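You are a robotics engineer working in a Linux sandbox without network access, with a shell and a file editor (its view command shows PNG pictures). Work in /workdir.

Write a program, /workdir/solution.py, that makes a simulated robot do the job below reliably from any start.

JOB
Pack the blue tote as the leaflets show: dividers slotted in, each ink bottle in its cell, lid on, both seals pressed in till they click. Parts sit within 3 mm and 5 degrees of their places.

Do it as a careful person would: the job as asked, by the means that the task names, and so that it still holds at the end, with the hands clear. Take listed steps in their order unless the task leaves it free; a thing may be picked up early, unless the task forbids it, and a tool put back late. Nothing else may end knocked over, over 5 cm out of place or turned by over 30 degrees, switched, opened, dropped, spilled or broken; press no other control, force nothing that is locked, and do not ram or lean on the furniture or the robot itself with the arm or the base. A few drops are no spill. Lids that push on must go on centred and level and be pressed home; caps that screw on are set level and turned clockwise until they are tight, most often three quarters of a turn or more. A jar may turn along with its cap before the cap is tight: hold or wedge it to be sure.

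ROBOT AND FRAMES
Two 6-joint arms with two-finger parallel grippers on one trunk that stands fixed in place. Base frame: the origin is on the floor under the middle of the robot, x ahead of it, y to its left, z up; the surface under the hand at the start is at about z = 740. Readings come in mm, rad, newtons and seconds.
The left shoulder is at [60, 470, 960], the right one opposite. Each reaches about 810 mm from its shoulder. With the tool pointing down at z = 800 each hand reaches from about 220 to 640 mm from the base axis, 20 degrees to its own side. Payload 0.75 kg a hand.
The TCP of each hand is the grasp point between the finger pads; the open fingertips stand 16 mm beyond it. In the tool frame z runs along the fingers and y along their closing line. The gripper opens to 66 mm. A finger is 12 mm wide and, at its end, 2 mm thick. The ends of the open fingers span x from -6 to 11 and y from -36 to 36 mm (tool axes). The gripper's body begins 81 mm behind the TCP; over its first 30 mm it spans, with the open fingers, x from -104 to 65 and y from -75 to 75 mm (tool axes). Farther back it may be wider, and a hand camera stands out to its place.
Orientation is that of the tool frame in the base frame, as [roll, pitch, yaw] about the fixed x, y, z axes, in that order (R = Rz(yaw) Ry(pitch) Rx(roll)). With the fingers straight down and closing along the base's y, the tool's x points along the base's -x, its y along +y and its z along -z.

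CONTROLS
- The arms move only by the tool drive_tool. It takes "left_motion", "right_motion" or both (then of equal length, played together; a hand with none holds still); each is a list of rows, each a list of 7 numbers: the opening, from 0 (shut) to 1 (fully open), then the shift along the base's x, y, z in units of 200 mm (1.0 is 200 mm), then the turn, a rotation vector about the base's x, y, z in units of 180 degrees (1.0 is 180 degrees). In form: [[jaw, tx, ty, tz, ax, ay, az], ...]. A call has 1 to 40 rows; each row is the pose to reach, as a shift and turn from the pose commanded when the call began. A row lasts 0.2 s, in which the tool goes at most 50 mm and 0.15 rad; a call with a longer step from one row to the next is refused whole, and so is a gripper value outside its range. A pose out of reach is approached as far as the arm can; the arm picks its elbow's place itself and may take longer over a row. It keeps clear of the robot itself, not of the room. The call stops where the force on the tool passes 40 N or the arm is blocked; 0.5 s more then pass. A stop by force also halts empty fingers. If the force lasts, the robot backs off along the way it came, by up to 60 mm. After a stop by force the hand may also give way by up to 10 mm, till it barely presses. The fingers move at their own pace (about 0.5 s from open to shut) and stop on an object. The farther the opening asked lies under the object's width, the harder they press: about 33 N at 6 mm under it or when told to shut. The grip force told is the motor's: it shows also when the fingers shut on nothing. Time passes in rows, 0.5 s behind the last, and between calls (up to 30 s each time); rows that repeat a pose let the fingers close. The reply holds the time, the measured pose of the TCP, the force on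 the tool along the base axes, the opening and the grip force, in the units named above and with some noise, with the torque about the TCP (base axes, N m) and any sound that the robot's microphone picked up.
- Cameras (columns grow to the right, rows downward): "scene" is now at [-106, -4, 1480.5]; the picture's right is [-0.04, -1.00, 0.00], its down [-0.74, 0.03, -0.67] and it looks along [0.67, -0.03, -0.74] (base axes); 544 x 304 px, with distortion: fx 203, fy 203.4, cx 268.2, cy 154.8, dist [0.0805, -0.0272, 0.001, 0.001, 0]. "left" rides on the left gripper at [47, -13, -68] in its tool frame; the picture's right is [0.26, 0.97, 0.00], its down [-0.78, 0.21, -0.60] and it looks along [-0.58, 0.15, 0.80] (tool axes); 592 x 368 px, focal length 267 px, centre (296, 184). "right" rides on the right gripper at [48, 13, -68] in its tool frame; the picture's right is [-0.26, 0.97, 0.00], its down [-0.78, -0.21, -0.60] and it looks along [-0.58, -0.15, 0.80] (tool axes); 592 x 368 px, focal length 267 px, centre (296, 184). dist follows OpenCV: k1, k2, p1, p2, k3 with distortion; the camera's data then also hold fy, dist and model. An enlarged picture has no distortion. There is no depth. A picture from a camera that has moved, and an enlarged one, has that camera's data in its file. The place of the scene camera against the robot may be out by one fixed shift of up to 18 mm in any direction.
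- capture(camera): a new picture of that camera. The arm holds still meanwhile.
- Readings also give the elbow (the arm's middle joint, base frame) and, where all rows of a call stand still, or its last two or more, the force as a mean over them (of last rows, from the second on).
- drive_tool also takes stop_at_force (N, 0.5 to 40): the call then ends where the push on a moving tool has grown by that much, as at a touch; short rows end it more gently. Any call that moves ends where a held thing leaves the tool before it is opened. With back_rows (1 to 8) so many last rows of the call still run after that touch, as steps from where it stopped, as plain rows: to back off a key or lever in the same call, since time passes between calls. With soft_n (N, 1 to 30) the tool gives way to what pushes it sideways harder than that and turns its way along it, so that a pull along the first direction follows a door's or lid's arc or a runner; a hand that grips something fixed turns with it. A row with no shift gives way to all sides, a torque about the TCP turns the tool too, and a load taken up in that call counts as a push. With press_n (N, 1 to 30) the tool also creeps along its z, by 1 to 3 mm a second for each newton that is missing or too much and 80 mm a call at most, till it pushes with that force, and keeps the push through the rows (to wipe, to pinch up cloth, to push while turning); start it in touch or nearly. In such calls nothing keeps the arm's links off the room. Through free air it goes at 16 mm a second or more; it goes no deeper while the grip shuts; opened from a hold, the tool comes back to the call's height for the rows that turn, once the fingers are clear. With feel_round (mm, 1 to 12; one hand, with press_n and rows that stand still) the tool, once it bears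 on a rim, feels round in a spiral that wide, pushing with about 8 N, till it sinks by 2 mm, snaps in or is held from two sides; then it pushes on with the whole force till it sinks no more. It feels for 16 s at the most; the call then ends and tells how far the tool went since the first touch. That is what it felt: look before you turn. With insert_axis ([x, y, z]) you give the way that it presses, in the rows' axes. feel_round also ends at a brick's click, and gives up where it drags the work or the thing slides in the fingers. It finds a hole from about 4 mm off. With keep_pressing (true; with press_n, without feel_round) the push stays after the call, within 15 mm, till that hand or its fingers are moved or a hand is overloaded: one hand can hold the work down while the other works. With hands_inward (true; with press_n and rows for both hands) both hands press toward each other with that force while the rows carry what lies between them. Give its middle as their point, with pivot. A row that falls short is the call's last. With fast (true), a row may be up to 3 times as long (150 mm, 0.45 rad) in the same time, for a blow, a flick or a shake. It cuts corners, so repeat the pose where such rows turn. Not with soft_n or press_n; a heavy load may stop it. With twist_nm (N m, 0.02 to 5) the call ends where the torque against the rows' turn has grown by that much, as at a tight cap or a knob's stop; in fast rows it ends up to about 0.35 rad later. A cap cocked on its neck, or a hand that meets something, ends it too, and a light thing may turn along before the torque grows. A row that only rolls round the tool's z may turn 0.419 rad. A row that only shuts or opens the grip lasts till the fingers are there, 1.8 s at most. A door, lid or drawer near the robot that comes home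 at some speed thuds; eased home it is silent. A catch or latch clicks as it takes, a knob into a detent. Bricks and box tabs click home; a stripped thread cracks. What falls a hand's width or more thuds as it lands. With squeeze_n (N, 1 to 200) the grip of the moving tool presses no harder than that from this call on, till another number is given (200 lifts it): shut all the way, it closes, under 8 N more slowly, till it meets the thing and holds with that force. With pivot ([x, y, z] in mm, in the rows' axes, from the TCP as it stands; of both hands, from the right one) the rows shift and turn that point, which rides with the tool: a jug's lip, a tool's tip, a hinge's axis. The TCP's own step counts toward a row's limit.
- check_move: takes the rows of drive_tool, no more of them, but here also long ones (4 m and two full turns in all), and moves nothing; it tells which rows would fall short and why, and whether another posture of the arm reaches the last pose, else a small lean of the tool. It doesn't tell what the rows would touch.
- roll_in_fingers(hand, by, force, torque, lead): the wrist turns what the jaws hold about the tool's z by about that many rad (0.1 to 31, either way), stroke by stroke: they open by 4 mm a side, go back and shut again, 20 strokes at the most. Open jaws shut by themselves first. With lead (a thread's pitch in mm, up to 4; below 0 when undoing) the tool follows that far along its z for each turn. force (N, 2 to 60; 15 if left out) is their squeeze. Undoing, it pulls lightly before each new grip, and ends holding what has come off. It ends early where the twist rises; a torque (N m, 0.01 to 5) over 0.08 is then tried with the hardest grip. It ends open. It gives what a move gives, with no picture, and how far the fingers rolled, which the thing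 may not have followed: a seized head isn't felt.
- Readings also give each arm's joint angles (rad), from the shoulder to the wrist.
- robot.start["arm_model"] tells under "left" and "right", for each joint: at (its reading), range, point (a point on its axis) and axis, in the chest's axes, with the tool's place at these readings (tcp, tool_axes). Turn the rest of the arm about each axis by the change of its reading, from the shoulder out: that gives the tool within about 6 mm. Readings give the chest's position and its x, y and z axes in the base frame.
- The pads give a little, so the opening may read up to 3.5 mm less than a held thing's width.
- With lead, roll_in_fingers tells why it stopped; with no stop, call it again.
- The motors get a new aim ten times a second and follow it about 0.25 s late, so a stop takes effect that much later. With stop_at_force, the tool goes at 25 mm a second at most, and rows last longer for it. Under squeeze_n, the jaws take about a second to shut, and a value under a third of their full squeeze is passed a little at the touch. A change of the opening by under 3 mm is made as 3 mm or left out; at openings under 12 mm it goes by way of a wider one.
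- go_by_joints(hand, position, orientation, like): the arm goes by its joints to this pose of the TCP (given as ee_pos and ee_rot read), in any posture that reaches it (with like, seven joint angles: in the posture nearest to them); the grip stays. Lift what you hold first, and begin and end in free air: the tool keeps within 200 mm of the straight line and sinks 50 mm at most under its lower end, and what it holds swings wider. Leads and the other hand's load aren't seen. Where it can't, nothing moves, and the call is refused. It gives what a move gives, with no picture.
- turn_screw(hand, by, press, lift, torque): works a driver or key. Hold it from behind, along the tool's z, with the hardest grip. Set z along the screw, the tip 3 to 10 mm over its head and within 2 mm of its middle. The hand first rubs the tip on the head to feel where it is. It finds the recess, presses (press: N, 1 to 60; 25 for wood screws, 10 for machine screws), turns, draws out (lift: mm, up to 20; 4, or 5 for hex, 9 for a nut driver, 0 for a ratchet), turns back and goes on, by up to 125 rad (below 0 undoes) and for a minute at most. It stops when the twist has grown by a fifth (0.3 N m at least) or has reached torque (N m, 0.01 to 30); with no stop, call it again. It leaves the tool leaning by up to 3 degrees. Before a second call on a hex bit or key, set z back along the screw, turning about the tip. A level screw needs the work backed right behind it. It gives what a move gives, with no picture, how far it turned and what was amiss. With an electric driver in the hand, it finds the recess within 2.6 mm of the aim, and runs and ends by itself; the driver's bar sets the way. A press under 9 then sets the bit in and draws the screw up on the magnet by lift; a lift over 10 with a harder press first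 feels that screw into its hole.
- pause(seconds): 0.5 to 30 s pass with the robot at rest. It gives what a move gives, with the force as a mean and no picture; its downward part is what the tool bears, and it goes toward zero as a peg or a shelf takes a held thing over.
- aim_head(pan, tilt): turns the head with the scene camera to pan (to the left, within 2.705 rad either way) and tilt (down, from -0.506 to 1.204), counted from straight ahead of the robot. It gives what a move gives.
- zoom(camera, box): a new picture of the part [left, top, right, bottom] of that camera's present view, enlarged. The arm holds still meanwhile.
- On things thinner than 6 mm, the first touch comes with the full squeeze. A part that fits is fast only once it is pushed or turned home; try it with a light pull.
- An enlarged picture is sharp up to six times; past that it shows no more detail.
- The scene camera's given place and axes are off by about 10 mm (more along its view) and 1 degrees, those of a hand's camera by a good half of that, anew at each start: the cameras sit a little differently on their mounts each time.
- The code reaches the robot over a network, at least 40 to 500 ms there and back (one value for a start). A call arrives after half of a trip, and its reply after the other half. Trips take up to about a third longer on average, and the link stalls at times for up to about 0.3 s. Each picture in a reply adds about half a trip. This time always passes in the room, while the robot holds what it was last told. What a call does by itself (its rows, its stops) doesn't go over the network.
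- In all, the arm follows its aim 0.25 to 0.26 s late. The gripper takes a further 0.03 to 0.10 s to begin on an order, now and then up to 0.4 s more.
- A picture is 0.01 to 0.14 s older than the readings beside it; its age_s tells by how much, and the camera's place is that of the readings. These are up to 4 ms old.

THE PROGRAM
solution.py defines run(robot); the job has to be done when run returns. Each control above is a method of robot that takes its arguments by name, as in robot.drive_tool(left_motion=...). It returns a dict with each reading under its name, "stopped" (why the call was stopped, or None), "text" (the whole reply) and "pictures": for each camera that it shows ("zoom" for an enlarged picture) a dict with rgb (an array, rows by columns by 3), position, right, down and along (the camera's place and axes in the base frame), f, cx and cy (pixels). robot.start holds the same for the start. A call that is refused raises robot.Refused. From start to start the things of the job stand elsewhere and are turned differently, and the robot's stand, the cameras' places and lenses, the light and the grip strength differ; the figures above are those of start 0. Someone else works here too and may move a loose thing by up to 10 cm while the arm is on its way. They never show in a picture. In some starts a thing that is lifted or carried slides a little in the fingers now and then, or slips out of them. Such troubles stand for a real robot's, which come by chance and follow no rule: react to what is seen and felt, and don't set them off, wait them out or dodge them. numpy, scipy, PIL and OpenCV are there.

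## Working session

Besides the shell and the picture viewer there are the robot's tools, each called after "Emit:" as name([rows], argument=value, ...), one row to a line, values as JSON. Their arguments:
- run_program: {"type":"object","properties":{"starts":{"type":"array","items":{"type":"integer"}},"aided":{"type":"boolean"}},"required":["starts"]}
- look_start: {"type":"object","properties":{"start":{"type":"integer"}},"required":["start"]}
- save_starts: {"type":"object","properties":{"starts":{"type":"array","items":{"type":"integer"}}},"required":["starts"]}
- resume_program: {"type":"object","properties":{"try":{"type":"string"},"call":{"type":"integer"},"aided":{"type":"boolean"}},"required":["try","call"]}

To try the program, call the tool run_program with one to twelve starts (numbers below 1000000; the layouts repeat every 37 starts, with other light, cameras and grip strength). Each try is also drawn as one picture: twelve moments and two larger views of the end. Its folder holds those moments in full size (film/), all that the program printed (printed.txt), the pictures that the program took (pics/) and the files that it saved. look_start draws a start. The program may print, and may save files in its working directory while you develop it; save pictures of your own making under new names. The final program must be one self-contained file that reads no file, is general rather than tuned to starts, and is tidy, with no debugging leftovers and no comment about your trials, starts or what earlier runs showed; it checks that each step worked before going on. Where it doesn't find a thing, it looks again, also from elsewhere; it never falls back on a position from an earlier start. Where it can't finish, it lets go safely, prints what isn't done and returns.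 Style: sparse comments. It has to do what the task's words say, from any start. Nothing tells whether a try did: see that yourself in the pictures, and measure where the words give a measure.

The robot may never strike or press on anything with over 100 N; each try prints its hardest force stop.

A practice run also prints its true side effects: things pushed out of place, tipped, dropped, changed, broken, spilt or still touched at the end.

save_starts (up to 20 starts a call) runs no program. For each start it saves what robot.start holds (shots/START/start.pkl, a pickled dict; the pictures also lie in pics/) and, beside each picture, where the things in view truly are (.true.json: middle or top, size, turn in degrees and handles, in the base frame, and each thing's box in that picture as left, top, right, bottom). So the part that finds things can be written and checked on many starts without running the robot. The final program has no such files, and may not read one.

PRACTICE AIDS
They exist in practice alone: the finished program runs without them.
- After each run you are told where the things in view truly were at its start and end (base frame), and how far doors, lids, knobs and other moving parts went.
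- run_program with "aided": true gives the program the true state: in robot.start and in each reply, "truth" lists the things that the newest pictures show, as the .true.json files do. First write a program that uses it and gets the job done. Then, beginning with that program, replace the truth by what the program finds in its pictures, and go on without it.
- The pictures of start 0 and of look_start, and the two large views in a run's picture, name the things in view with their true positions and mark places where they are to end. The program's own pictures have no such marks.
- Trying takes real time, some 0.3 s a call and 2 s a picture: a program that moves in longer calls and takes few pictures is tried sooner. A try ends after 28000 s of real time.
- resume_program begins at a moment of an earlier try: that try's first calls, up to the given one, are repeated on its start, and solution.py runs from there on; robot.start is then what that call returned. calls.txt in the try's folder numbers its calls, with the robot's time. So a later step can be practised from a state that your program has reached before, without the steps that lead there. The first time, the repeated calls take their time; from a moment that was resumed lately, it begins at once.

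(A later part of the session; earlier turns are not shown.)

```bash
cd /workdir && cat src/e_plan.py
```

```text
# ---------------------------------------------------------------- planning

MAP_X, MAP_Y = np.arange(200, 800, 2.0), np.arange(-760, 760, 2.0)
MAP = np.stack(np.meshgrid(MAP_X, MAP_Y, [TABLE], indexing="ij"), -1)[:, :, 0]
CELLS = {(x, y): colour for y, row in ((-32.5, ("green", "yellow", "black", "red")), (32.5, ("red", "black", "yellow", "green")))
         for x, colour in zip((96.5, 32, -32, -96.5), row)}
STEPS = [[(LONG, flat(0, 0, 0, FLOOR))],
         [(SHORT, flat(x, 0, np.pi / 2, FLOOR)) for x in (0, PITCH, -PITCH)],
         [(BOTTLE[colour], flat(x, y, 0, FLOOR)) for colour in BOTTLE for (x, y) in CELLS if CELLS[x, y] == colour],
         [(LID, flat(0, 0, 0, RIM - 6))],
         [(SEAL, flat(x, 0, 0, RIM - 12)) for x in (HOLE, -HOLE)]]
PLACES = [(step, shape, at) for step, places in enumerate(STEPS) for shape, at in places]
STAGE = (0, 0, 1, 2, 2)
BERTHS = np.array([flat(x, y, yaw * DEG) for yaw in (90, 82, 98) for x in range(450, 610, 10) for y in range(-240, 190, 20)])
LYING = {SEAL: pose((22, 0, 9), ry(-np.pi / 2)), **{b: pose((30, 0, 26), ry(-np.pi / 2)) for b in BOTTLES}}
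REGRASP, DRAG, MISSING = 4.0, 5.0, 14.0
# What it costs to set a thing down and take it anew, with the same hand and with the other.
DETOURS = {LONG: (np.inf, np.inf), SHORT: (np.inf, np.inf), LID: (REGRASP + 3, np.inf), SEAL: (REGRASP + 1, REGRASP + 2)}


class Thing:
    """Things of one group move together; place numbers the place in the tote that a packed one has."""

    def __init__(self, shape, where, group=None):
        self.shape, self.pose, self.name, self.place, self.failures = shape, where, shape.name, None, 0
        self.group = shape if shape in (TOTE, RACK) else group


class Relief:
    """The height of everything round some places on a 1 mm grid, grown by several margins."""

    def __init__(self, things, poses):
        places = np.reshape(poses, (-1, 4, 4))[:, :2, 3]
        self.origin = np.maximum(places.min(0) - 220, (130, -850)).round()
        self.size = np.maximum(np.minimum(places.max(0) + 220, (850, 850)) - self.origin, 1).astype(int)
        height = np.full(self.size, 10 * TABLE, np.int16)
        for P in sorted((apply(t.pose, s.corners) for t in things for s in t.shape.solids), key=lambda P: P[:, 2].max()):
            corners = np.round((P[:, :2] - self.origin)[:, ::-1] * 8).astype(np.int32)
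            cv2.fillConvexPoly(height, cv2.convexHull(corners), int(10 * P[:, 2].max()), shift=3)
        self.grown = {}
        for margin in range(1, 17):
            height = cv2.dilate(height, cv2.getStructuringElement(cv2.MORPH_CROSS if margin % 2 else cv2.MORPH_RECT, (3, 3)))
            if margin in (1, 2, 4, 8, 16):
                self.grown[margin] = height.ravel()

    def rise(self, T, points, *margins):
        """How far points that ride on each pose must be raised to keep each margin."""
        T = (pose(np.r_[0.5 - self.origin, 0]) @ T)[:, :3].astype(np.float32)
        P = (T.reshape(-1, 4) @ np.c_[points, np.ones(len(points))].T.astype(np.float32)).reshape(len(T), 3, len(points))
        i, j = (np.clip(P[:, k].astype(np.int32), 0, self.size[k] - 1) for k in (0, 1))
        cells, level = i * int(self.size[1]) + j, (10 * P[:, 2]).astype(np.int16)
        return np.array([(self.grown[m].take(cells) - level).max(1) / 10 + m for m in margins])

    def crowding(self, T, opening):
        """How tight each tool pose is: 0 is roomy, infinite touches."""
        cost = np.zeros(len(T))
        for points, margins, weights in zip(hand_skin(round(opening)), ((1, 2, 4), (4, 8, 16)), ((0.8, 0.3), (1.2, 0.3))):
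            for rows in np.array_split(np.flatnonzero(cost < np.inf), len(T) // 100 + 1):
                tight = self.rise(T[rows], points, *margins) > 0
                cost[rows] += np.where(tight[0], np.inf, weights @ tight[1:])
        return cost


@functools.lru_cache(None)
def hand_skin(opening):
    """Points on the fingers' ends and on the rest of the gripper."""
    solids = gripper(opening).solids
    ends = np.vstack([s.skin(4) for s in solids[-4::2]])
    rest = np.vstack([s.skin(11) for s in solids])
    return ends[ends[:, 2] > -32], rest[(rest[:, 2] < -40) & ((rest[:, 2] > -140) | (rest[:, 2] < -190))]


class Grip:
    """Where the tool stands in a thing's frame when the pads, at depth, close on the point."""

    def __init__(self, point, depth, width, tilt, roll=0.0, askew=0.0, bearing=0.0, cost=0.0, final=True):
        R = rx(askew * DEG) @ leaning(bearing, tilt * DEG, roll)
        self.pose, self.width, self.cost, self.final = pose(point - R @ [3, 0, depth], R), width, cost, final


@functools.lru_cache(None)
def grips(shape):
    rolls, tilts = (0, np.pi), range(-45, 46, 9)
    if shape is SEAL:
        found = [Grip((0, 0, 25), 10.5, 18, t, r, cost=(t - 45) ** 2 / 900) for t in (35, 40, 45, 52, 60, 75, 90) for r in rolls]
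        found += [Grip((0, 0, 25), 10.5, 18, t, r, cost=1, final=False) for t in (105, 120, 132, 140) for r in rolls]
        found += [Grip((0, 0, 16), 10, 32, 90, r, bearing=5 * DEG, cost=2, final=False) for r in (np.pi / 2, -np.pi / 2)]
        found += [Grip((0, 0, 24), 10.5, 21, t, np.pi, a, cost=5, final=False) for t in (41, 50, 130, 139) for a in (-28, 28)]
    elif shape is LID:
        found = [Grip((x, 0, 25), 8, 14.6, t, cost=(t / 40) ** 2 + abs(x) / 12) for x in (0, -15, 15) for t in tilts]
    elif shape is TOTE:
        found = [Grip((x, y, 80), 5, 8, t, cost=(t / 50) ** 2 + abs(x) / 50) for x in (0, -32, 32, -64, 64, -96, 96)
                 for y in (67, -67) for t in tilts]
        found += [Grip((x, 0, 82), 6, 34, t, bearing=np.pi / 2, cost=(t / 50) ** 2) for x in (145, -145) for t in tilts]
    elif shape in DIVIDERS:
        found = [Grip((s * x, 0, 45), 3, 4, t, cost=(t / 40) ** 2 + (x / 70) ** 2) for s in (1, -1) for t in tilts
                 for x in ((16, 42, 88) if shape is LONG else (18, 26, 38))]
    else:
        found = [Grip((0, 0, 65.5), 8, 30, t, r, cost=(t / 45) ** 2) for t in (0, 9, 17, 24, 31, 40, 48, 55, 62, 70) for r in rolls]
    return [g for g in found
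            if min(s.distance(apply(g.pose, hand_skin(round(g.width + 8))[1])).min() for s in shape.solids) > 3]


class Access:
    """What it costs each hand to hold a shape by each grip, at poses that differ only in place and yaw."""

    def __init__(self, shape, poses, lift=0.0, final=False):
        self.grips, self.poses = grips(shape), np.array(poses)
        ways = [(g, S @ grip.pose) for g, grip in enumerate(self.grips) if grip.final or not final for S in shape.turns]
        ways = [(g, G) for g, G in ways if abs(self.poses[0, 2] @ G[:, 1]) < 0.13 and self.poses[0, 2] @ G[:, 2] < 0.01]
        self.grip, self.ways = np.array([g for g, G in ways], int), np.reshape([G for g, G in ways], (-1, 4, 4))
        T = (self.poses[:, None] @ self.ways).reshape(-1, 4, 4)
        cost = [np.maximum(strain(hand, T), 0.7 * strain(hand, shifted(T, lift * Z))) for hand in HANDS]
        self.cost = np.reshape(cost, (2, len(poses), len(ways))) + [self.grips[g].cost / 2 for g in self.grip]

    def crowd(self, relief, rows=(0,), most=6.0):
        widths = np.array([self.grips[g].width for g in self.grip])
        for width in set(widths):
            p, w = np.nonzero((self.cost[:, rows].min(0) < most) & (widths == width))
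            p = np.array(rows)[p]
            self.cost[:, p, w] += relief.crowding(self.poses[p] @ self.ways[w], width + 8)
        self.cost[self.cost >= most] = np.inf
        return self

    def table(self):
        """The least cost by pose, hand and grip."""
        return np.stack([self.cost[:, :, self.grip == g].min(2, initial=np.inf).T for g in range(len(self.grips))], -1)

    def way(self, p, h, g):
        return self.ways[np.argmin(np.where(self.grip == g, self.cost[h, p], np.inf))]

    def only(self, h, g):
        """The access that is left once a hand has taken hold."""
        held, w = copy.copy(self), np.argmin(np.where(self.grip == g, self.cost[h, 0], np.inf))
        held.cost = np.full_like(self.cost, np.inf)
        held.cost[h, 0, w] = 0
        return held


class Move:
    """One hand takes a thing by the tool pose take and leaves it at goal by the tool pose leave, both in its frame."""

    def __init__(self, thing, source, target, p=0, place=None):
        total = source.table()[0] + target.table()[p]
        h, g = np.unravel_index(total.argmin(), total.shape)
        self.thing, self.place, self.cost, self.hand, self.width = thing, place, total[h, g], HANDS[h], source.grips[g].width
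        if self.cost < np.inf:
            self.take, self.leave, self.goal = source.way(0, h, g), target.way(p, h, g), target.poses[p]
            self.origin, self.hold = source.poses[0], source.only(h, g)


class Push:
    """One hand comes down beside a thing with shut fingers, at the tool pose take in its frame, and shoves it by step."""

    def __init__(self, thing, hand, T, step):
        self.thing, self.hand, self.take, self.step, self.width = thing, hand, inv(thing.pose) @ T, step, 0


class Table:
    """How far each map cell lies from the edges of the free top, and what stands fixed round it."""

    def __init__(self, inland, far):
        self.inland = inland
        leaflets = Solid([(x, y, z) for x, z in ((far, 700), (far + 40, 1000), (far + 200, 700)) for y in (-800, 800)])
        self.fixtures = [Thing(TRUNK, np.eye(4)), Thing(Shape("leaflets", None, [leaflets]), pose((25, 0, 0)))]

    def margin(self, P):
        i, j = (np.clip((P[..., k] - axis[0]) // 2, 0, len(axis) - 1).astype(int) for k, axis in enumerate((MAP_X, MAP_Y)))
        return self.inland[i, j]


def lift_of(shape):
    return 35.0 if shape in (LID, SEAL, TOTE) else 95.0


@functools.lru_cache(None)
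def snugness(k):
    """For place k: tool poses in the tote's frame, their grips, and how tight they are in the packed tote."""
    step, shape, at = PLACES[k]
    T = flat(450, 0, np.pi / 2)
    inside = [Thing(s, T @ a) for i, (n, s, a) in enumerate(PLACES) if n <= step and i != k]
    access = Access(shape, [T @ at], final=True)
    return Relief([Thing(TOTE, T)] + inside, T @ at).crowding(T @ at @ access.ways, access.grips[0].width + 8)


def placing(k, totes):
    """The cost of filling place k, by the tote's pose, hand and grip."""
    step, shape, at = PLACES[k]
    target = Access(shape, totes @ at, lift_of(shape), True)
    target.cost += snugness(k)
    return target.table()


@functools.lru_cache(None)
def placing_at_berths(k):
    return placing(k, BERTHS)


def clearance(thing, totes):
    P = np.vstack([apply(inv(T) @ thing.pose, thing.shape.skin[::2]) for T in totes])
    return np.maximum(np.abs(P[:, 0]) - 134, np.abs(P[:, 1]) - 70).min()


class Planner:
    """Chooses the next move for the things as they stand; begun is a move whose thing is still in the hand."""

    def __init__(self, things, table, begun=None):
        self.things, self.table, self.begun = [t for t in things if not begun or t is not begun.thing], table, begun
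        self.tote = next(t for t in things if t.shape is TOTE)
        self.loose = [t for t in things if t.place is None and t.shape not in (TOTE, RACK, HOLDER)]
        self.todo = [k for k in range(len(PLACES)) if all(t.place != k for t in things)]
        self.now = [k for k in self.todo if PLACES[k][0] == PLACES[self.todo[0]][0]]
        self.top = next((t for t in things if t.shape is LID and t.place is not None), self.tote)
        self.strays = [t for t in self.loose if t in self.things and self.top is self.tote and self.blocks(t, len(PLACES) - 3)]
        self.sources = {begun.thing: begun.hold} if begun else {}
        self.rng = np.random.default_rng(sum(t.failures for t in things))

    def relief(self, poses, without, totes=()):
        return Relief([t for t in self.things + self.table.fixtures if t not in without] + [Thing(LID, T @ flat(0, 0, 0, RIM - 6)) for T in totes], poses)

    def reach(self, thing, where=None):
        """Access for the free hands; after failures, other grips get their turn."""
        access = Access(thing.shape, [thing.pose if where is None else where], 35)
        access.cost += min(1.5, max(0, thing.failures - 1)) * self.rng.random(access.cost.shape)
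        if self.begun:
            access.cost[HANDS.index(self.begun.hand)] = np.inf
        return access

    def source(self, thing):
        if thing not in self.sources:
            self.sources[thing] = self.reach(thing).crowd(self.relief(thing.pose, [thing]), most=10)
        return self.sources[thing]

    def rests(self, thing, keep_off=()):
        """Free poses on the table, and on the lid once that is on."""
        shape = thing.shape
        step, yaws = (20, 1) if shape in BOTTLES else (35, 8)
        base = LYING[shape] if shape is SEAL else np.eye(4)
        poses = np.array([flat(x, y, yaw) @ base for x in np.arange(250, 660, step) for y in np.arange(-600, 600, step)
                          for yaw in np.arange(yaws) * 2 * np.pi / yaws / (2 if shape is LID else 1)])
        poses = poses[self.table.margin(poses[:, :3, 3]) > min(shape.radius, 60) + 35]
        if self.top is not self.tote:
            poses = np.array(list(poses) + [self.tote.pose @ flat(s * x, 0, yaw, RIM + 4) @ base for s in (1, -1) for x in (82, 95, 108)
                                            for yaw in np.arange(16) * np.pi / 8])
        relief = self.relief(poses, [thing], keep_off)
        points = shape.skin[::3]
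        points = apply(inv(base), apply(base, points) * [1, 1, 0] + 17 * Z)
        return poses[relief.rise(poses, points, 16)[0] < 0]

    def stopover(self, thing, onward, keep_off=(), bound=np.inf):
        """The move to the free pose from which the onward cost, by hand and grip, is least."""
        poses, source = self.rests(thing, keep_off), self.source(thing)
        if not len(poses) or source.table().min() == np.inf:
            return None
        rest = Access(thing.shape, poses, 35)
        later = self.relief(poses, [thing], keep_off[-1:])
        trip = np.linalg.norm(poses[:, :2, 3] - thing.pose[:2, 3], axis=1) / 600
        total = lambda t: (t + source.table()).min((1, 2)) + (t + onward).min((1, 2)) + trip + REGRASP
        hope, best = total(rest.table()), None
        for rows in np.array_split(np.argsort(hope), len(poses) // 16 + 1)[:25]:
            if hope[rows[0]] >= bound - 0.5:
                break
            cost = total(rest.crowd(later, rows).table())[rows]
            if cost.min() < bound:
                bound, best = cost.min(), Move(thing, source, rest, rows[cost.argmin()])
                best.cost = bound
        return best

    def rake(self, seal):
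        """The push that brings a hemmed-in seal to where it can be gripped."""
        others, everything = self.relief(seal.pose, [seal]), self.relief(seal.pose, [])
        draws = self.rng.uniform((0, -0.9, -0.3, 11, -3, -4, 15), (2 * np.pi, 0.9, 0.5, 34, 3, 2, 80), (8000, 7))
        T = np.array([flat(0, 0, way, 0) @ pose((-back, side, up), ry(-lean) @ leaning(np.pi / 2, tilt, k % 2 * np.pi))
                      for k, (way, tilt, lean, back, side, up, far) in enumerate(draws)])
        T = shifted(T, apply(seal.pose, 24 * Z)) @ pose((-3, 0, -15.5))
        strains = np.array([strain(hand, T) for hand in HANDS])
        cost = strains.min(0) + everything.crowding(T, 0) + np.abs(draws[:, 3:]) @ [0.05, 0.2, 0, 0.02]
        for i in np.argsort(cost)[:np.sum(cost < 8)]:
            way, back, far, h = rz(draws[i, 0])[:, 0], draws[i, 3], draws[i, 6], strains[:, i].argmin()
            track, sweep = (np.array([shifted(P, s * way) for s in np.linspace(0, length, 14)])
                            for P, length in ((seal.pose, far), (T[i], far + back - 9)))
            if others.rise(track, SEAL.core, 1).max() < 0 and (others.crowding(sweep, 0) + strain(HANDS[h], sweep)).max() < 5:
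                if self.table.margin(track[-1, :3, 3]) > 40 and Access(SEAL, track[-1:], 35).crowd(others).cost.min() < 3.5:
                    return Push(seal, HANDS[h], T[i], (far + back - 9) * way)
        return None

    def blocks(self, thing, k):
        """Whether the thing is in or over place k."""
        P = apply(inv(self.tote.pose @ PLACES[k][2]) @ thing.pose, thing.shape.core)[:, :2]
        return (np.abs(P) < PLACES[k][1].corners.max(0)[:2] + 3).all(1).mean() > 0.15

    def pack(self):
        """The cheapest move of the present step: straight into the tote, or to a stopover."""
        relief = self.relief(self.tote.pose @ np.array([PLACES[k][2] for k in self.now]), [])
        targets = {k: Access(PLACES[k][1], [self.tote.pose @ PLACES[k][2]], lift_of(PLACES[k][1]), True).crowd(relief) for k in self.now}
        pairs = [(t, k, targets[k]) for k in self.now for t in ([self.begun.thing] if self.begun else self.strays or self.loose)
                 if t.shape is PLACES[k][1] and not any(self.blocks(s, k) for s in self.strays if s is not t)]
        pairs = [(t, k, target) for t, k, target in pairs if not self.begun and self.blocks(t, k)] or pairs
        best = min((Move(t, self.source(t), target, place=k) for t, k, target in pairs), key=lambda m: m.cost, default=None)
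        best = best if best and best.cost < np.inf else None
        for t, k, target in sorted(pairs, key=lambda p: self.source(p[0]).table().min() + p[2].table().min()):
            bound = best.cost - 1 if best else np.inf
            if self.source(t).table().min() + target.table().min() + REGRASP < bound and t.shape not in DIVIDERS:
                best = self.stopover(t, target.table(), bound=bound) or best
        return best

    def berths(self, forced):
        """Poses for the tote, the present one first, with what the rest of the job would cost at each."""
        poses = np.concatenate([[self.tote.pose], BERTHS])
        stages, doable = np.zeros((3, len(poses))), np.zeros(len(poses), bool)
        for (step, shape), places in itertools.groupby(self.todo, lambda k: PLACES[k][:2]):
            places = list(places)
            reach = [(self.begun.hold if self.begun and t is self.begun.thing else Access(shape, [t.pose], 35)).table()[0]
                     for t in self.loose if t.shape is shape]
            known = len(reach)
            reach += [np.full((2, 1), REGRASP)] * (len(places) - known)
            regrasp, handover = DETOURS.get(shape, (REGRASP + 1, REGRASP + 2))
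            costs = []
            for k in places:
                table = np.concatenate([placing(k, poses[:1]), placing_at_berths(k)])
                costs.append([np.min([(table + r).min((1, 2)), (table.min(2) + r.min(1)).min(1) + regrasp,
                                      table.min((1, 2)) + handover + forced * MISSING], 0) for r in reach])
            costs = np.minimum(costs, MISSING * (3 if step > 2 else 1))
            doable |= (costs[:, :known] < MISSING).any((0, 1)) & (places[0] in self.now)
            stages[STAGE[step]] += np.min([costs[range(len(places)), order].sum(0)
                                           for order in itertools.permutations(range(len(reach)), len(places))], 0)
        doable &= poses[:, 0, 3] < max(self.tote.pose[0, 3], 560) + 10
        cost = np.zeros(len(poses))
        for stage in range(2, STAGE[PLACES[self.now[0]][0]], -1):
            cost = np.minimum(cost + stages[stage], (cost + stages[stage]).min() + DRAG + (0, 2, 24)[stage])
        return poses, np.where(doable, cost + stages[STAGE[PLACES[self.now[0]][0]]], np.inf)

    def picks(self, thing):
        """The best tool poses for taking the thing, and their costs, if only the rack and the holder stood near."""
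        access = Access(thing.shape, [thing.pose], 35)
        access.crowd(self.relief(thing.pose, [t for t in self.things if t.shape not in (RACK, HOLDER)]), most=10)
        cost = access.cost.min(0)[0]
        best = np.argsort(cost)[:min(40, np.sum(cost < np.inf))]
        return (thing.pose @ access.ways)[best], cost[best] / 3

    def shift(self, barren=()):
        """The move that brings the tote to a better pose or clears the room round it; barren are poses to be left."""
        forced = len(barren) > 0
        poses, cost = self.berths(forced)
        start, bound, best = self.tote.pose, np.inf, None
        others = [t for t in self.things if t is not self.tote and t.place is None]
        picks = {t: self.picks(t) for t in others if t in self.loose and t.shape not in DIVIDERS}
        empty, bare, closed = (Relief([self.tote, Thing(LID, start @ flat(0, 0, 0, RIM - 6))][:n], start) for n in range(3))
        tight = lambda relief, t, T: (relief.crowding(start @ inv(T) @ picks[t][0], grips(t.shape)[0].width + 8) + picks[t][1]).min(initial=9)
        shut = lambda T: [t for t in picks if tight(closed if t.shape is SEAL else bare, t, T) > tight(empty, t, T) + 1.3]
        way = np.linalg.norm(poses[:, :2, 3] - start[:2, 3], axis=1)
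        cost[1:] += DRAG + sum(0.4 if t.shape in DIVIDERS else 2 for t in self.things if t.place is not None) + way[1:] / 200
        for T in barren:
            cost[np.linalg.norm(poses[:, :2, 3] - T[:2, 3], axis=1) < 30 * len(barren)] = np.inf
        for i in np.argsort(cost):
            if cost[i] >= bound:
                break
            path = line(start, poses[i], 15)
            blockers = [t for t in others if norm(t.pose[:2, 3] - poses[i, :2, 3]) < 200 + t.shape.radius + way[i]
                        and clearance(t, path) < min(12 if t.group else 8, clearance(t, [start]) - 1)]
            total = cost[i] + REGRASP * len(blockers)
            if total >= bound or any(t not in picks or self.source(t).table().min() == np.inf for t in blockers):
                continue
            for t in shut(poses[i]):
                if t not in blockers:
                    free = self.source(t).table().min() < np.inf
                    blockers += [t] * bool(free)
                    total += REGRASP if free else MISSING
            move = self.haul(path, blockers) if i else None
            total += move.cost / 2 if i else 0
            if total < bound:
                bound, best = total, (move, blockers, path)
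        move, blockers, path = best or (None, [], None)
        for t in blockers:
            onward = np.min([placing(k, path[-1][None])[0] for k in range(len(PLACES)) if PLACES[k][1] is t.shape], 0)
            aside = self.stopover(t, np.minimum(onward, REGRASP + 1), path)
            if aside:
                return aside
        return None if blockers else move

    def haul(self, path, cleared):
        """The move that drags the tote along the path, by its wall or by the lid's handle."""
        relief = self.relief(path + [self.tote.pose], [t for t in self.things if t.group is TOTE or t in cleared])
        ends = [self.reach(self.top, T @ inv(self.tote.pose) @ self.top.pose).crowd(relief) for T in (self.tote.pose, path[-1])]
        lever = (self.top.pose @ ends[0].ways)[:, :3, 3] - self.tote.pose[:3, 3]
        step, swing = (path[-1] - self.tote.pose)[:3, 3], 85 * wrap(yaw_of(path[-1]) - yaw_of(self.tote.pose))
        twist = np.abs(np.cross(lever, step)[:, 2] - 85 * swing) + 0.15 * np.maximum(0, -lever @ step)
        weight = 1 + 0.3 * sum(t.place is not None and t.shape in BOTTLES for t in self.things)
        ends[0].cost = ends[1].cost = (ends[0].cost + ends[1].cost + (weight * twist / np.hypot(norm(step), swing) / 70) ** 2) / 2
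        return Move(self.top, *ends)

    def next(self, left):
        """left are the poses that the tote has been dragged from since something was last packed."""
        if self.begun and self.begun.thing.shape not in DIVIDERS:
            return self.pack() or self.stopover(self.begun.thing, 0)
        if self.strays and not self.begun:
            return self.pack() or self.stopover(self.strays[0], 0)
        hemmed = [t for t in self.loose if t.shape is SEAL and not self.begun and (t.failures > 2 or self.source(t).table().min() == np.inf)]
        eager = not (left or self.begun) and self.top is self.tote
        return next(filter(None, map(self.rake, hemmed)), None) or eager and self.shift() or self.pack() or self.shift(left + [self.tote.pose])
```

```bash
cd /workdir && cat src/f_room.py
```

```text
# ---------------------------------------------------------------- the table and what is on it

SLOTS = [(LONG, flat(0, 36, 0, 8))] + [(SHORT, flat(x, y, 0, 8)) for x, y in ((-78, 0), (78, 0), (-78, -36), (78, -36))]
# For each kind of thing: how many there are, and the heights, half size and roundness of the patch that it shows.
KINDS = {TOTE: (1, [50], (135, 100), False), RACK: (1, [25], (150, 60), False), LID: (1, [12], (162, 70), False),
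         HOLDER: (1, [18], (48, 19), False), **{BOTTLE[c]: (2, [42, 52, 64], (22, 22), True) for c in ("green", "yellow", "red")},
         BOTTLE["black"]: (2, [12, 30, 46, 62], (22, 22), True), SEAL: (2, [10], (11, 11), True)}
REVERSED = pose((0, 0, 48), rx(np.pi))
FOREARM = Shape("link", None, [block((0, 300), (-35, 35), (-35, 35))])


class Room:
    """Knows the arms, the cameras and the things, and looks at them."""

    def __init__(self, robot):
        self.robot, self.rig = robot, Rig(robot.start)
        self.arms = {hand: Arm(robot, hand) for hand in HANDS}
        self.things, self.casts, self.held, self.trims, self.last, self.table = [], {}, {}, {}, None, None
        self.tote, self.fallen, self.rng = Thing(TOTE, flat(520, 0, 0)), set(), np.random.default_rng(1)
        self.frames = {hand: robot.start["pictures"][hand] for hand in HANDS}

    def rest_joints(self, hand):
        """At rest a hand keeps out of the way, and its camera watches the tote from the side."""
        x, y = np.clip(self.tote.pose[:2, 3], (470, -240), (600, 240))
        across = max(260, 370 + SIDE[hand] * y)
        R = rx(SIDE[hand] * np.arctan2(across, 340)) @ DOWN
        return inverse(hand, self.lookout(hand, (x, y, TABLE + RIM), R, 1.05 * np.hypot(across, 340), 0.4))

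    def bodies(self, camera):
        for hand, (thing, grip) in self.held.items():
            thing.pose = self.arms[hand].tool() @ inv(grip)
        found = [(t, t.shape, t.pose) for t in self.things] + [("trunk", TRUNK, np.eye(4))]
        for hand, arm in self.arms.items():
            elbow, wrist, T = links(hand, arm.q + arm.offset)
            found.append((hand, gripper(round(arm.width), hand == camera), T))
            if hand != camera:
                along = unit(wrist - elbow)
                across = unit(np.cross(Z, along))
                found.append((hand, FOREARM, pose(elbow, np.c_[along, across, np.cross(along, across)])))
        return found

    def snap(self, camera, points=None):
        """A picture; with points, an enlarged one that holds them."""
        whole = self.frames[camera]
        size = np.array(whole["rgb"].shape[1::-1])
        if points is None:
            picture = self.robot.capture(camera=camera)["pictures"][camera]
        else:
            C = apply(inv(self.rig.camera(camera, self.arms[camera].q if camera in HANDS else None)), points)
            uv = C[:, :2] / np.maximum(C[:, 2:], 20)
            if whole.get("dist") is not None:
                r2 = (uv ** 2).sum(1, keepdims=True)
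                uv = uv * (1 + whole["dist"][0] * r2 + whole["dist"][1] * r2 ** 2)
            uv = uv * whole["f"] + [whole["cx"], whole["cy"]]
            half = size * np.clip(0.55 * (np.ptp(uv, axis=0) / size).max(), 1 / 12, 0.499)
            middle = np.clip((uv.min(0) + uv.max(0)) / 2, half, size - half)
            box = [float(v) for v in np.r_[middle - half, middle + half]]
            picture = self.robot.zoom(camera=camera, box=box)["pictures"]["zoom"]
        view = View(picture, camera, self.arms[camera].q if camera in HANDS else None)
        view.pose, view.bodies = self.rig.camera(camera, view.q), self.bodies(camera)
        view.vague = [thing for thing, grip in self.held.values()]
        if camera in self.trims:
            view.pose, view.trimmed = self.trims[camera] @ view.pose, True
        self.balance(view)
        return view

    def balance(self, view):
        """The camera's colour cast and the picture's brightness, told by the bare table."""
        casts = self.casts.setdefault(view.camera, [])
        P = MAP[40:240:5, 130:630:5].reshape(-1, 3)
        P = P[view.inside(view.project(P))]
        P = P[~view.covered(P, grow=8)]
        if len(P) > 40:
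            rgb = lookup(cv2.blur(view.rgb, (3, 3)), view.project(P)[None])[0]
            hue, middle = chroma(rgb), TABLE_HUE + (np.median(casts, 0) if casts else 0)
            for width in (0.25, 0.15, 0.1, 0.08):
                bare = np.linalg.norm(hue - middle, axis=1) < width
                middle = np.median(hue[bare], 0) if bare.any() else middle
            if bare.mean() > 0.3:
                view.level = np.median(rgb[bare, 0])
                if bare.sum() > 150:
                    casts.append(middle - TABLE_HUE)
        if casts:
            view.cast = np.median(casts, 0).astype(np.float32)

    def overview(self):
        return [self.snap("scene", [(x, y + 330 * s, TABLE + 30) for x in (280, 760) for y in (-330, 300)]) for s in (1, -1)]

    def plan_view(self, views, colour, heights):
        """How much each map cell, taken at these heights, shows the colour where no known body accounts for it."""
        total, count = np.zeros((2,) + MAP.shape[:2], np.float32)
        known = [(t, t.shape, t.pose) for t in self.things if t.group is not TOTE or colour != self.top().shape.colour]
        for view in views:
            shown = np.maximum(view.member(colour), view.member("grey") if colour == "black" else 0)
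            for owner, shape, T in [b for b in view.bodies if isinstance(b[0], str)] + known:
                if shape.colour == colour or colour in ("grey", "black"):
                    for solid in shape.solids:
                        view.blot(shown, apply(T, solid.corners))
            for height in heights:
                uv = view.project(MAP + height * Z)
                total += lookup(shown, uv) * view.inside(uv)
                count += view.inside(uv)
        return total / np.maximum(count, 1)

    def measure_table(self, views):
        """The part of the table that lies before the leaflets."""
        bare = cv2.morphologyEx((self.plan_view(views, "table", [0]) > 0.3).astype(np.uint8), cv2.MORPH_OPEN, np.ones((7, 7)))
        parts = cv2.connectedComponents(bare)[1]
        central = np.bincount(parts[MAP_X < 680][:, np.abs(MAP_Y) < 430].ravel())
        bare = np.isin(parts, 1 + np.flatnonzero(central[1:] > 1500))
        area = cv2.fillConvexPoly(np.zeros(bare.shape, np.uint8), cv2.convexHull(np.argwhere(bare)[:, ::-1].astype(np.int32)), 1)
        far = max(660, np.percentile((bare * MAP_X[:, None]).max(0)[np.abs(MAP_Y) < 300], 70))
        area[MAP_X > far] = 0
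        self.table = Table(2 * cv2.distanceTransform(np.pad(area, 1), cv2.DIST_L2, 3)[1:-1, 1:-1], far)

    def spots(self, views, colour, heights, half, round_=False, most=5):
        """Likely places (x, y, yaw) of a patch of this colour and half size."""
        shown = self.plan_view(views, colour, heights)
        n = int(norm(half) / 2) + 22
        grid = 2.0 * np.stack(np.mgrid[-n:n + 1, -n:n + 1], -1)
        yaws, scores = [0.0] if round_ else np.arange(30) * np.pi / 30, []
        for yaw in yaws:
            local = np.abs(grid @ rz(yaw)[:2, :2])
            out = np.linalg.norm(local, axis=2) - half[0] if round_ else (local - half).max(2)
            core, halo = out < 0, (out > 14) & (out < 32)
            scores.append(cv2.filter2D(shown, -1, (core / core.sum() - 0.6 * halo / halo.sum()).astype(np.float32)))
        scores = np.array(scores)
        best, found = scores.max(0), []
        best[self.table.inland < 0.6 * min(half) if self.table else MAP_X > 700] = 0
        while len(found) < most and best.max() > 0.15:
            i, j = np.unravel_index(best.argmax(), best.shape)
            found.append((MAP_X[i], MAP_Y[j], yaws[scores[:, i, j].argmax()]))
            best[np.linalg.norm(MAP - MAP[i, j], axis=2) < max(22, 1.6 * min(half))] = 0
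        return found

    def begin(self):
        for hand, arm in self.arms.items():
            arm.home(self.rest_joints(hand))
        self.robot.aim_head(pan=0.0, tilt=0.85)
        self.frames["scene"] = self.robot.capture(camera="scene")["pictures"]["scene"]
        self.rig.head = camera_of(self.frames["scene"])
        self.moor()
        for hand in HANDS:
            for attempt in range(4):
                before = copy.deepcopy(self.rig)
                if self.calibrate(hand):
                    break
                self.rig = before
                self.moor()
            else:
                raise Trouble(f"the {hand} arm could not be calibrated")
        for hand, arm in self.arms.items():
            arm.offset = self.rig.offset(hand)
        self.measure_table(self.overview())

    def moor(self):
        """Finds the tote, by which the arms are calibrated."""
        self.things = []
        for attempt in range(3):
            for x, y, yaw in self.spots(self.overview(), "blue", *KINDS[TOTE][1:], most=2):
                self.rig.moor(flat(x, y, wrap(yaw - np.pi / 2, np.pi) + np.pi / 2))
                if self.rig.learn(self.snap("scene", apply(self.rig.anchor, TOTE.corners * 1.3)), self.tote):
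                    self.tote.pose, self.things = self.rig.tote(), [self.tote]
                    return
        raise Trouble("the tote is not to be seen")

    def lookout(self, hand, target, R, distance, up=0.33):
        """The tool pose that has the target in the open part of the hand camera's picture."""
        return pose(target - R @ apply(self.rig.lens(hand), distance * unit([0, -up, 1])), R)

    def calibrate(self, hand):
        """Views the tote from several poses; tells whether that worked and the tote has stayed where it was."""
        arm, rig = self.arms[hand], self.rig
        target, home = apply(rig.tote(), RIM * Z), bearing_of(hand, rig.tote()[:3, 3])
        T = np.array([self.lookout(hand, target, leaning(home + b, t, r), d)
                      for b, t, r, d in self.rng.uniform((-1, 0, -1.7, 270), (1, 1.1, 1.7, 430), (500, 4))])
        T = T[(strain(hand, T) < 2.2) & (T[:, 2, 3] > TABLE + 200) & (T[:, 1, 3] * SIDE[hand] < 120)][:60]
        choices = [(q, rig.slopes(hand, q, False)[1]) for q in inverses(hand, T)[0]]
        noise, views, spare = spread(0.5, 0.5, 0.6, 0.15, 0.12, 0.08), [], max(0, len(choices) - 11)
        while len(choices) > spare and len(views) < 7:
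            worth = [np.linalg.slogdet(J @ rig.doubt @ J.T + noise)[1] - 0.5 * np.abs(q - arm.q).max() for q, J in choices]
            arm.jaw = OPEN if len(views) < 4 else 44
            arm.swing(choices.pop(int(np.argmax(worth)))[0], pace=40)
            view = self.snap(hand)
            if rig.learn(view, self.tote):
                views.append((view, round(arm.width)))
        fingers = 0
        for view, width in views:
            view.pose = rig.camera(hand, view.q)
            fingers += rig.learn(view, Thing(gripper(width), None))
        arm.jaw = OPEN
        arm.swing(self.rest_joints(hand), pace=40)
        self.tote.pose = rig.tote()
        fit = Fit(TOTE, self.tote.pose, resting(self.tote, 4, 2), [self.close_up(self.tote)], self.tote)
        return len(views) >= 5 and fingers >= 2 and fit.sure() and norm(gap(self.tote.pose, fit.pose)[:3]) < 2.5

    def bulk(self, arm):
        """Points on the gripper and its load, and the things that they have to clear."""
        points, load = np.vstack(hand_skin(round(max(arm.jaw, arm.width))))[::3], None
        if arm.hand in self.held:
            load, grip = self.held[arm.hand]
            points = np.vstack([points, apply(inv(grip), load.shape.skin)])
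        return points, [t for t in self.things if t is not load] + self.table.fixtures

    def above(self, arm, T, margin=8):
        """The lowest tool pose over T that is clear of everything."""
        points, things = self.bulk(arm)
        return shifted(T, max(0, Relief(things, T).rise(T[None], points, margin).max()) * Z)

    def travel(self, arm, goal, pace=35.0):
        """Takes the tool to the goal, high enough to clear everything on the way."""
        if arm.adrift:
            with contextlib.suppress(self.robot.Refused):
                arm.home(arm.q)
        hand, start = arm.hand, arm.tool()
        self.trims.pop(hand, None)
        points, things = self.bulk(arm)
        relief = Relief(things, [flat(x, y, 0) for x in (0, 900) for y in (-900, 900)])
        lows = [apply(T, points)[:, 2].min() for T in (start, goal)]
        far = norm((start - goal)[:2, 3]) > 150
        for level in np.arange(TABLE + RIM + 8 if far else min(lows + [1000]), 1100, 12):
            a, b = (arm.joints(within_reach(hand, shifted(T, (level - low) * Z)) if level > low else T) for T, low in zip((start, goal), lows))
            T = np.array([forward(hand, q + arm.offset) for q in np.linspace(a, b, int(np.abs(b - a).max() / 0.04) + 2)])
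            if relief.rise(T, points, 16).max() <= 0:
                break
        stops = [q for q, low in zip((a, b), lows) if level > low + 1]
        must(arm.swing(*stops, arm.joints(goal), pace=pace), "the arm was stopped")

    def rest(self, hand):
        arm = self.arms[hand]
        if np.abs(arm.q - self.rest_joints(hand)).max() > 0.05:
            self.travel(arm, forward(hand, self.rest_joints(hand) + arm.offset), 45)
        if hand not in self.held and arm.jaw < OPEN:
            arm.grip(OPEN, 3)

    def vantage(self, hand, points, choices, but=None):
        """Of (tool pose, cost) choices, the best one from which the hand's camera sees the points."""
        T, cost = np.reshape([c[0] for c in choices], (-1, 4, 4)), np.array([c[1] for c in choices])
        cost = cost + strain(hand, T)
        T, cost = T[cost < np.inf], cost[cost < np.inf]
        if not len(T):
            return None
        cost += np.where(Relief(self.things + self.table.fixtures, T).rise(T, np.vstack(hand_skin(OPEN))[::3], 16)[0] < 0, 0, np.inf)
        for other, arm in self.arms.items():
            if other != hand:
                body = np.linspace(arm.tool()[:3, 3], links(other, arm.q)[1], 4)
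                apart = [np.linalg.norm(T[:, None, :3, 3] - back * T[:, None, :3, 2] - body, axis=2).min(1) for back in (0, 100, 200)]
                cost[np.min(apart, 0) < 210] = np.inf
        view, best, bound = View(self.frames[hand], hand), None, np.inf
        still = [b for b in self.bodies(hand) if b[0] != hand]
        for i in np.argsort(cost)[:40]:
            if cost[i] >= bound:
                break
            view.pose, view.bodies = T[i] @ self.rig.lens(hand), still + [(hand, gripper(round(self.arms[hand].jaw), True), T[i])]
            seen = (view.inside(view.project(points), 8) & ~view.covered(points, but)).mean()
            if cost[i] + 8 * (1 - seen) < bound and seen > 0.3:
                best, bound = T[i], cost[i] + 8 * (1 - seen)
        return best

    def find(self, shape):
        return [t for t in self.things if t.shape is shape]

    def top(self):
        """The tote, or its lid once that is on."""
        return next((t for t in self.find(LID) if t.place is not None), self.tote)

    def shove(self, thing, T):
        step = T @ inv(thing.pose)
        for t in {thing} | {t for t in self.things if thing.group and t.group is thing.group}:
            t.pose = step @ t.pose

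    def refit(self, thing, views, doubt):
        """Fits the thing near its pose, a seal either way round, and moves it there if it is really seen."""
        fit = Fit(thing.shape, thing.pose, doubt, views, thing)
        if thing.shape is SEAL:
            other = Fit(SEAL, fit.pose @ REVERSED, doubt, views, thing)
            fit = other if 2 * other.count - other.expected > 2 * fit.count - fit.expected + 8 else fit
        if not fit.sure() or thing is not self.tote and not self.coverage(thing, fit.pose, views) > 0.22:
            return None
        if thing in self.things:
            self.shove(thing, fit.pose)
        thing.pose = fit.pose
        return fit

    @staticmethod
    def coverage(thing, T, views, least=1):
        """How much of the thing's visible surface, at the pose T, has its colour."""
        P, shown = apply(T, thing.shape.core), []
        for view in views:
            seen = view.inside(view.project(P)) & ~view.covered(P, thing)
            if seen.any():
                shown += list(lookup(view.member(thing.shape.colour), view.project(P[seen])[None])[0])
        return np.mean(shown) if len(shown) >= least else np.nan

    def close_up(self, thing, camera="scene", margin=12):
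        corners = thing.shape.corners
        return self.snap(camera, apply(thing.pose, corners + margin * np.sign(corners - thing.shape.middle)))

    def stirred(self, thing, views):
        """Whether the picture has changed where the thing stands."""
        P, changes = apply(thing.pose, thing.shape.skin), []
        for old, new in zip(self.last, views):
            seen = new.inside(new.project(P)) & ~new.covered(P, thing) & ~old.covered(P, thing)
            if seen.any():
                a, b = (lookup(cv2.blur(v.rgb, (3, 3)), new.project(P[seen])[None])[0] / v.level for v in (old, new))
                changes += list(np.abs(a - b).max(1) > 0.1 + 0.15 * np.minimum(a, b).max(1))
        return len(changes) > 0.25 * len(P) and np.mean(changes) > 0.15

    def lacking(self):
        counts = {**{shape: kind[0] for shape, kind in KINDS.items()}, LONG: 1, SHORT: 3}
        return [shape for shape, n in counts.items() if sum(t.shape is shape for t in self.things) < n]

    def examine(self, shape, guesses, view, mm, deg):
        """The guesses that fit, with their scores."""
        found = []
        for T in guesses:
            thing = Thing(shape, T)
            fit = self.refit(thing, [view], resting(thing, mm, deg)) and self.refit(thing, [view], resting(thing, 2, 3))
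            if fit:
                found.append((fit.share + self.coverage(thing, thing.pose, [view]), thing))
        return found

    def adopt(self, found):
        for score, thing in sorted(found, key=lambda f: -f[0]):
            core = apply(thing.pose, thing.shape.core)
            taken = max((np.mean(s.distance(apply(inv(t.pose), core)) < 0) for t in self.things for s in t.shape.solids), default=0)
            if score > 0.85 and taken < 0.1 and thing.shape in self.lacking():
                self.things.append(thing)

    def identify(self, shape, x, y, yaw, camera):
        """The poses in which the shape fits at this spot, standing or lying on whatever is there."""
        T = flat(x, y, wrap(yaw + np.pi / 2, np.pi) - np.pi / 2)
        ground = Relief(self.things, T).rise(np.array([shifted(T, 8 * d) for d in (X, -X, Y, -Y)]), [(0, 0, 0)], 1).min() - 1
        T = shifted(T, ground * (ground < 25) * Z)
        view = self.close_up(Thing(shape, T @ LYING[SEAL] if shape is SEAL else T), camera, 25)
        if shape is SEAL:
            usual, toppled, mm, deg = T @ shape.turns[:12:2] @ LYING[SEAL], [T @ pose(-16 * Z) @ REVERSED], 5, 12
        else:
            usual, toppled, mm, deg = [T], T @ shape.turns[::2] @ LYING[shape] if shape in BOTTLES else [], 11, 4
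        found = self.examine(shape, usual, view, mm, deg)
        if shape in self.fallen:
            found += [(score - 0.15, thing) for score, thing in self.examine(shape, toppled, view, mm, 12)]
        return found

    def seek(self, views):
        """Looks in these views for whatever is not known."""
        camera = views[0].camera
        for shape in self.lacking():
            for view in views:
                view.bodies = self.bodies(camera)
            found = []
            if shape in KINDS:
                for spot in self.spots(views, shape.colour, *KINDS[shape][1:]):
                    found += self.identify(shape, *spot, camera)
                    self.adopt([f for f in found if f[0] > 1.5])
                    if shape not in self.lacking():
                        break
            for rack in self.find(RACK):
                for kind, at in SLOTS:
                    if kind is shape and all(norm((t.pose - rack.pose @ at)[:3, 3]) > 15 for t in self.find(shape)):
                        view = self.close_up(Thing(shape, rack.pose @ at), camera, 25)
                        for score, thing in self.examine(shape, [rack.pose @ at], view, 2, 1):
                            thing.group = RACK
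                            found.append((score, thing))
            self.adopt(found)

    def track_tote(self, views):
        """Finds the tote, open or closed, also where it has been moved to with all that is in it."""
        top = self.top()
        before = top.pose
        if self.refit(top, [self.close_up(top)], resting(top, 5, 3)):
            return
        heights, half = KINDS[top.shape][1:3]
        for x, y, yaw in self.spots(views, top.shape.colour, np.add(heights, before[2, 3] - TABLE), half):
            self.shove(top, flat(x, y, yaw_of(before) + wrap(yaw - yaw_of(before), np.pi), before[2, 3]))
            if all(self.refit(top, [self.close_up(top, margin=2 * mm)], resting(top, mm, 4)) for mm in (12, 5)):
                return
        self.shove(top, before)
        raise Trouble("the tote is not to be seen")

    def survey(self):
        """Brings the places of all things up to date."""
        for hand in HANDS:
            self.rest(hand)
        self.trims = {}
        views = self.overview()
        self.track_tote(views)
        held = [thing for thing, grip in self.held.values()]
        for thing in [t for t in self.things if t not in held and (not t.group or t.shape is RACK)]:
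            if thing.failures or self.stirred(thing, views):
                if not self.refit(thing, [self.close_up(thing)], resting(thing, 5, 3)):
                    self.things = [t for t in self.things if t is not thing and not (thing.shape is RACK and t.group is RACK)]
        self.last = views
        self.seek(views)

    def search(self):
        """Looks with the hands' cameras for whatever is not known, most of all where the scene camera cannot see."""
        P = MAP[::10, ::10][self.table.inland[::10, ::10] > 0] + 10 * Z
        for t in self.things:
            P = P[np.min([s.distance(apply(inv(t.pose), P)) for s in t.shape.solids], 0) > 8]
        hidden = self.last[0].covered(P)
        for P in (P[hidden], P, P[hidden], P):
            for hand, arm in self.arms.items():
                mine = P[P[:, 1] * SIDE[hand] < 0]
                if self.lacking() and len(mine) and hand not in self.held:
                    home = bearing_of(hand, mine.mean(0))
                    choices = [(self.lookout(hand, mine.mean(0), leaning(home + b, t, r), d), 0) for b, t, r, d in self.rng.uniform(
                        (-1, 0, -1.7, 300), (1, 0.8, 1.7, 450), (150, 4))]
                    T = self.vantage(hand, mine, [c for c in choices if c[0][2, 3] > TABLE + 170])
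                    if T is not None:
                        self.travel(arm, T)
                        self.seek([self.snap(hand)])
                        self.rest(hand)
```

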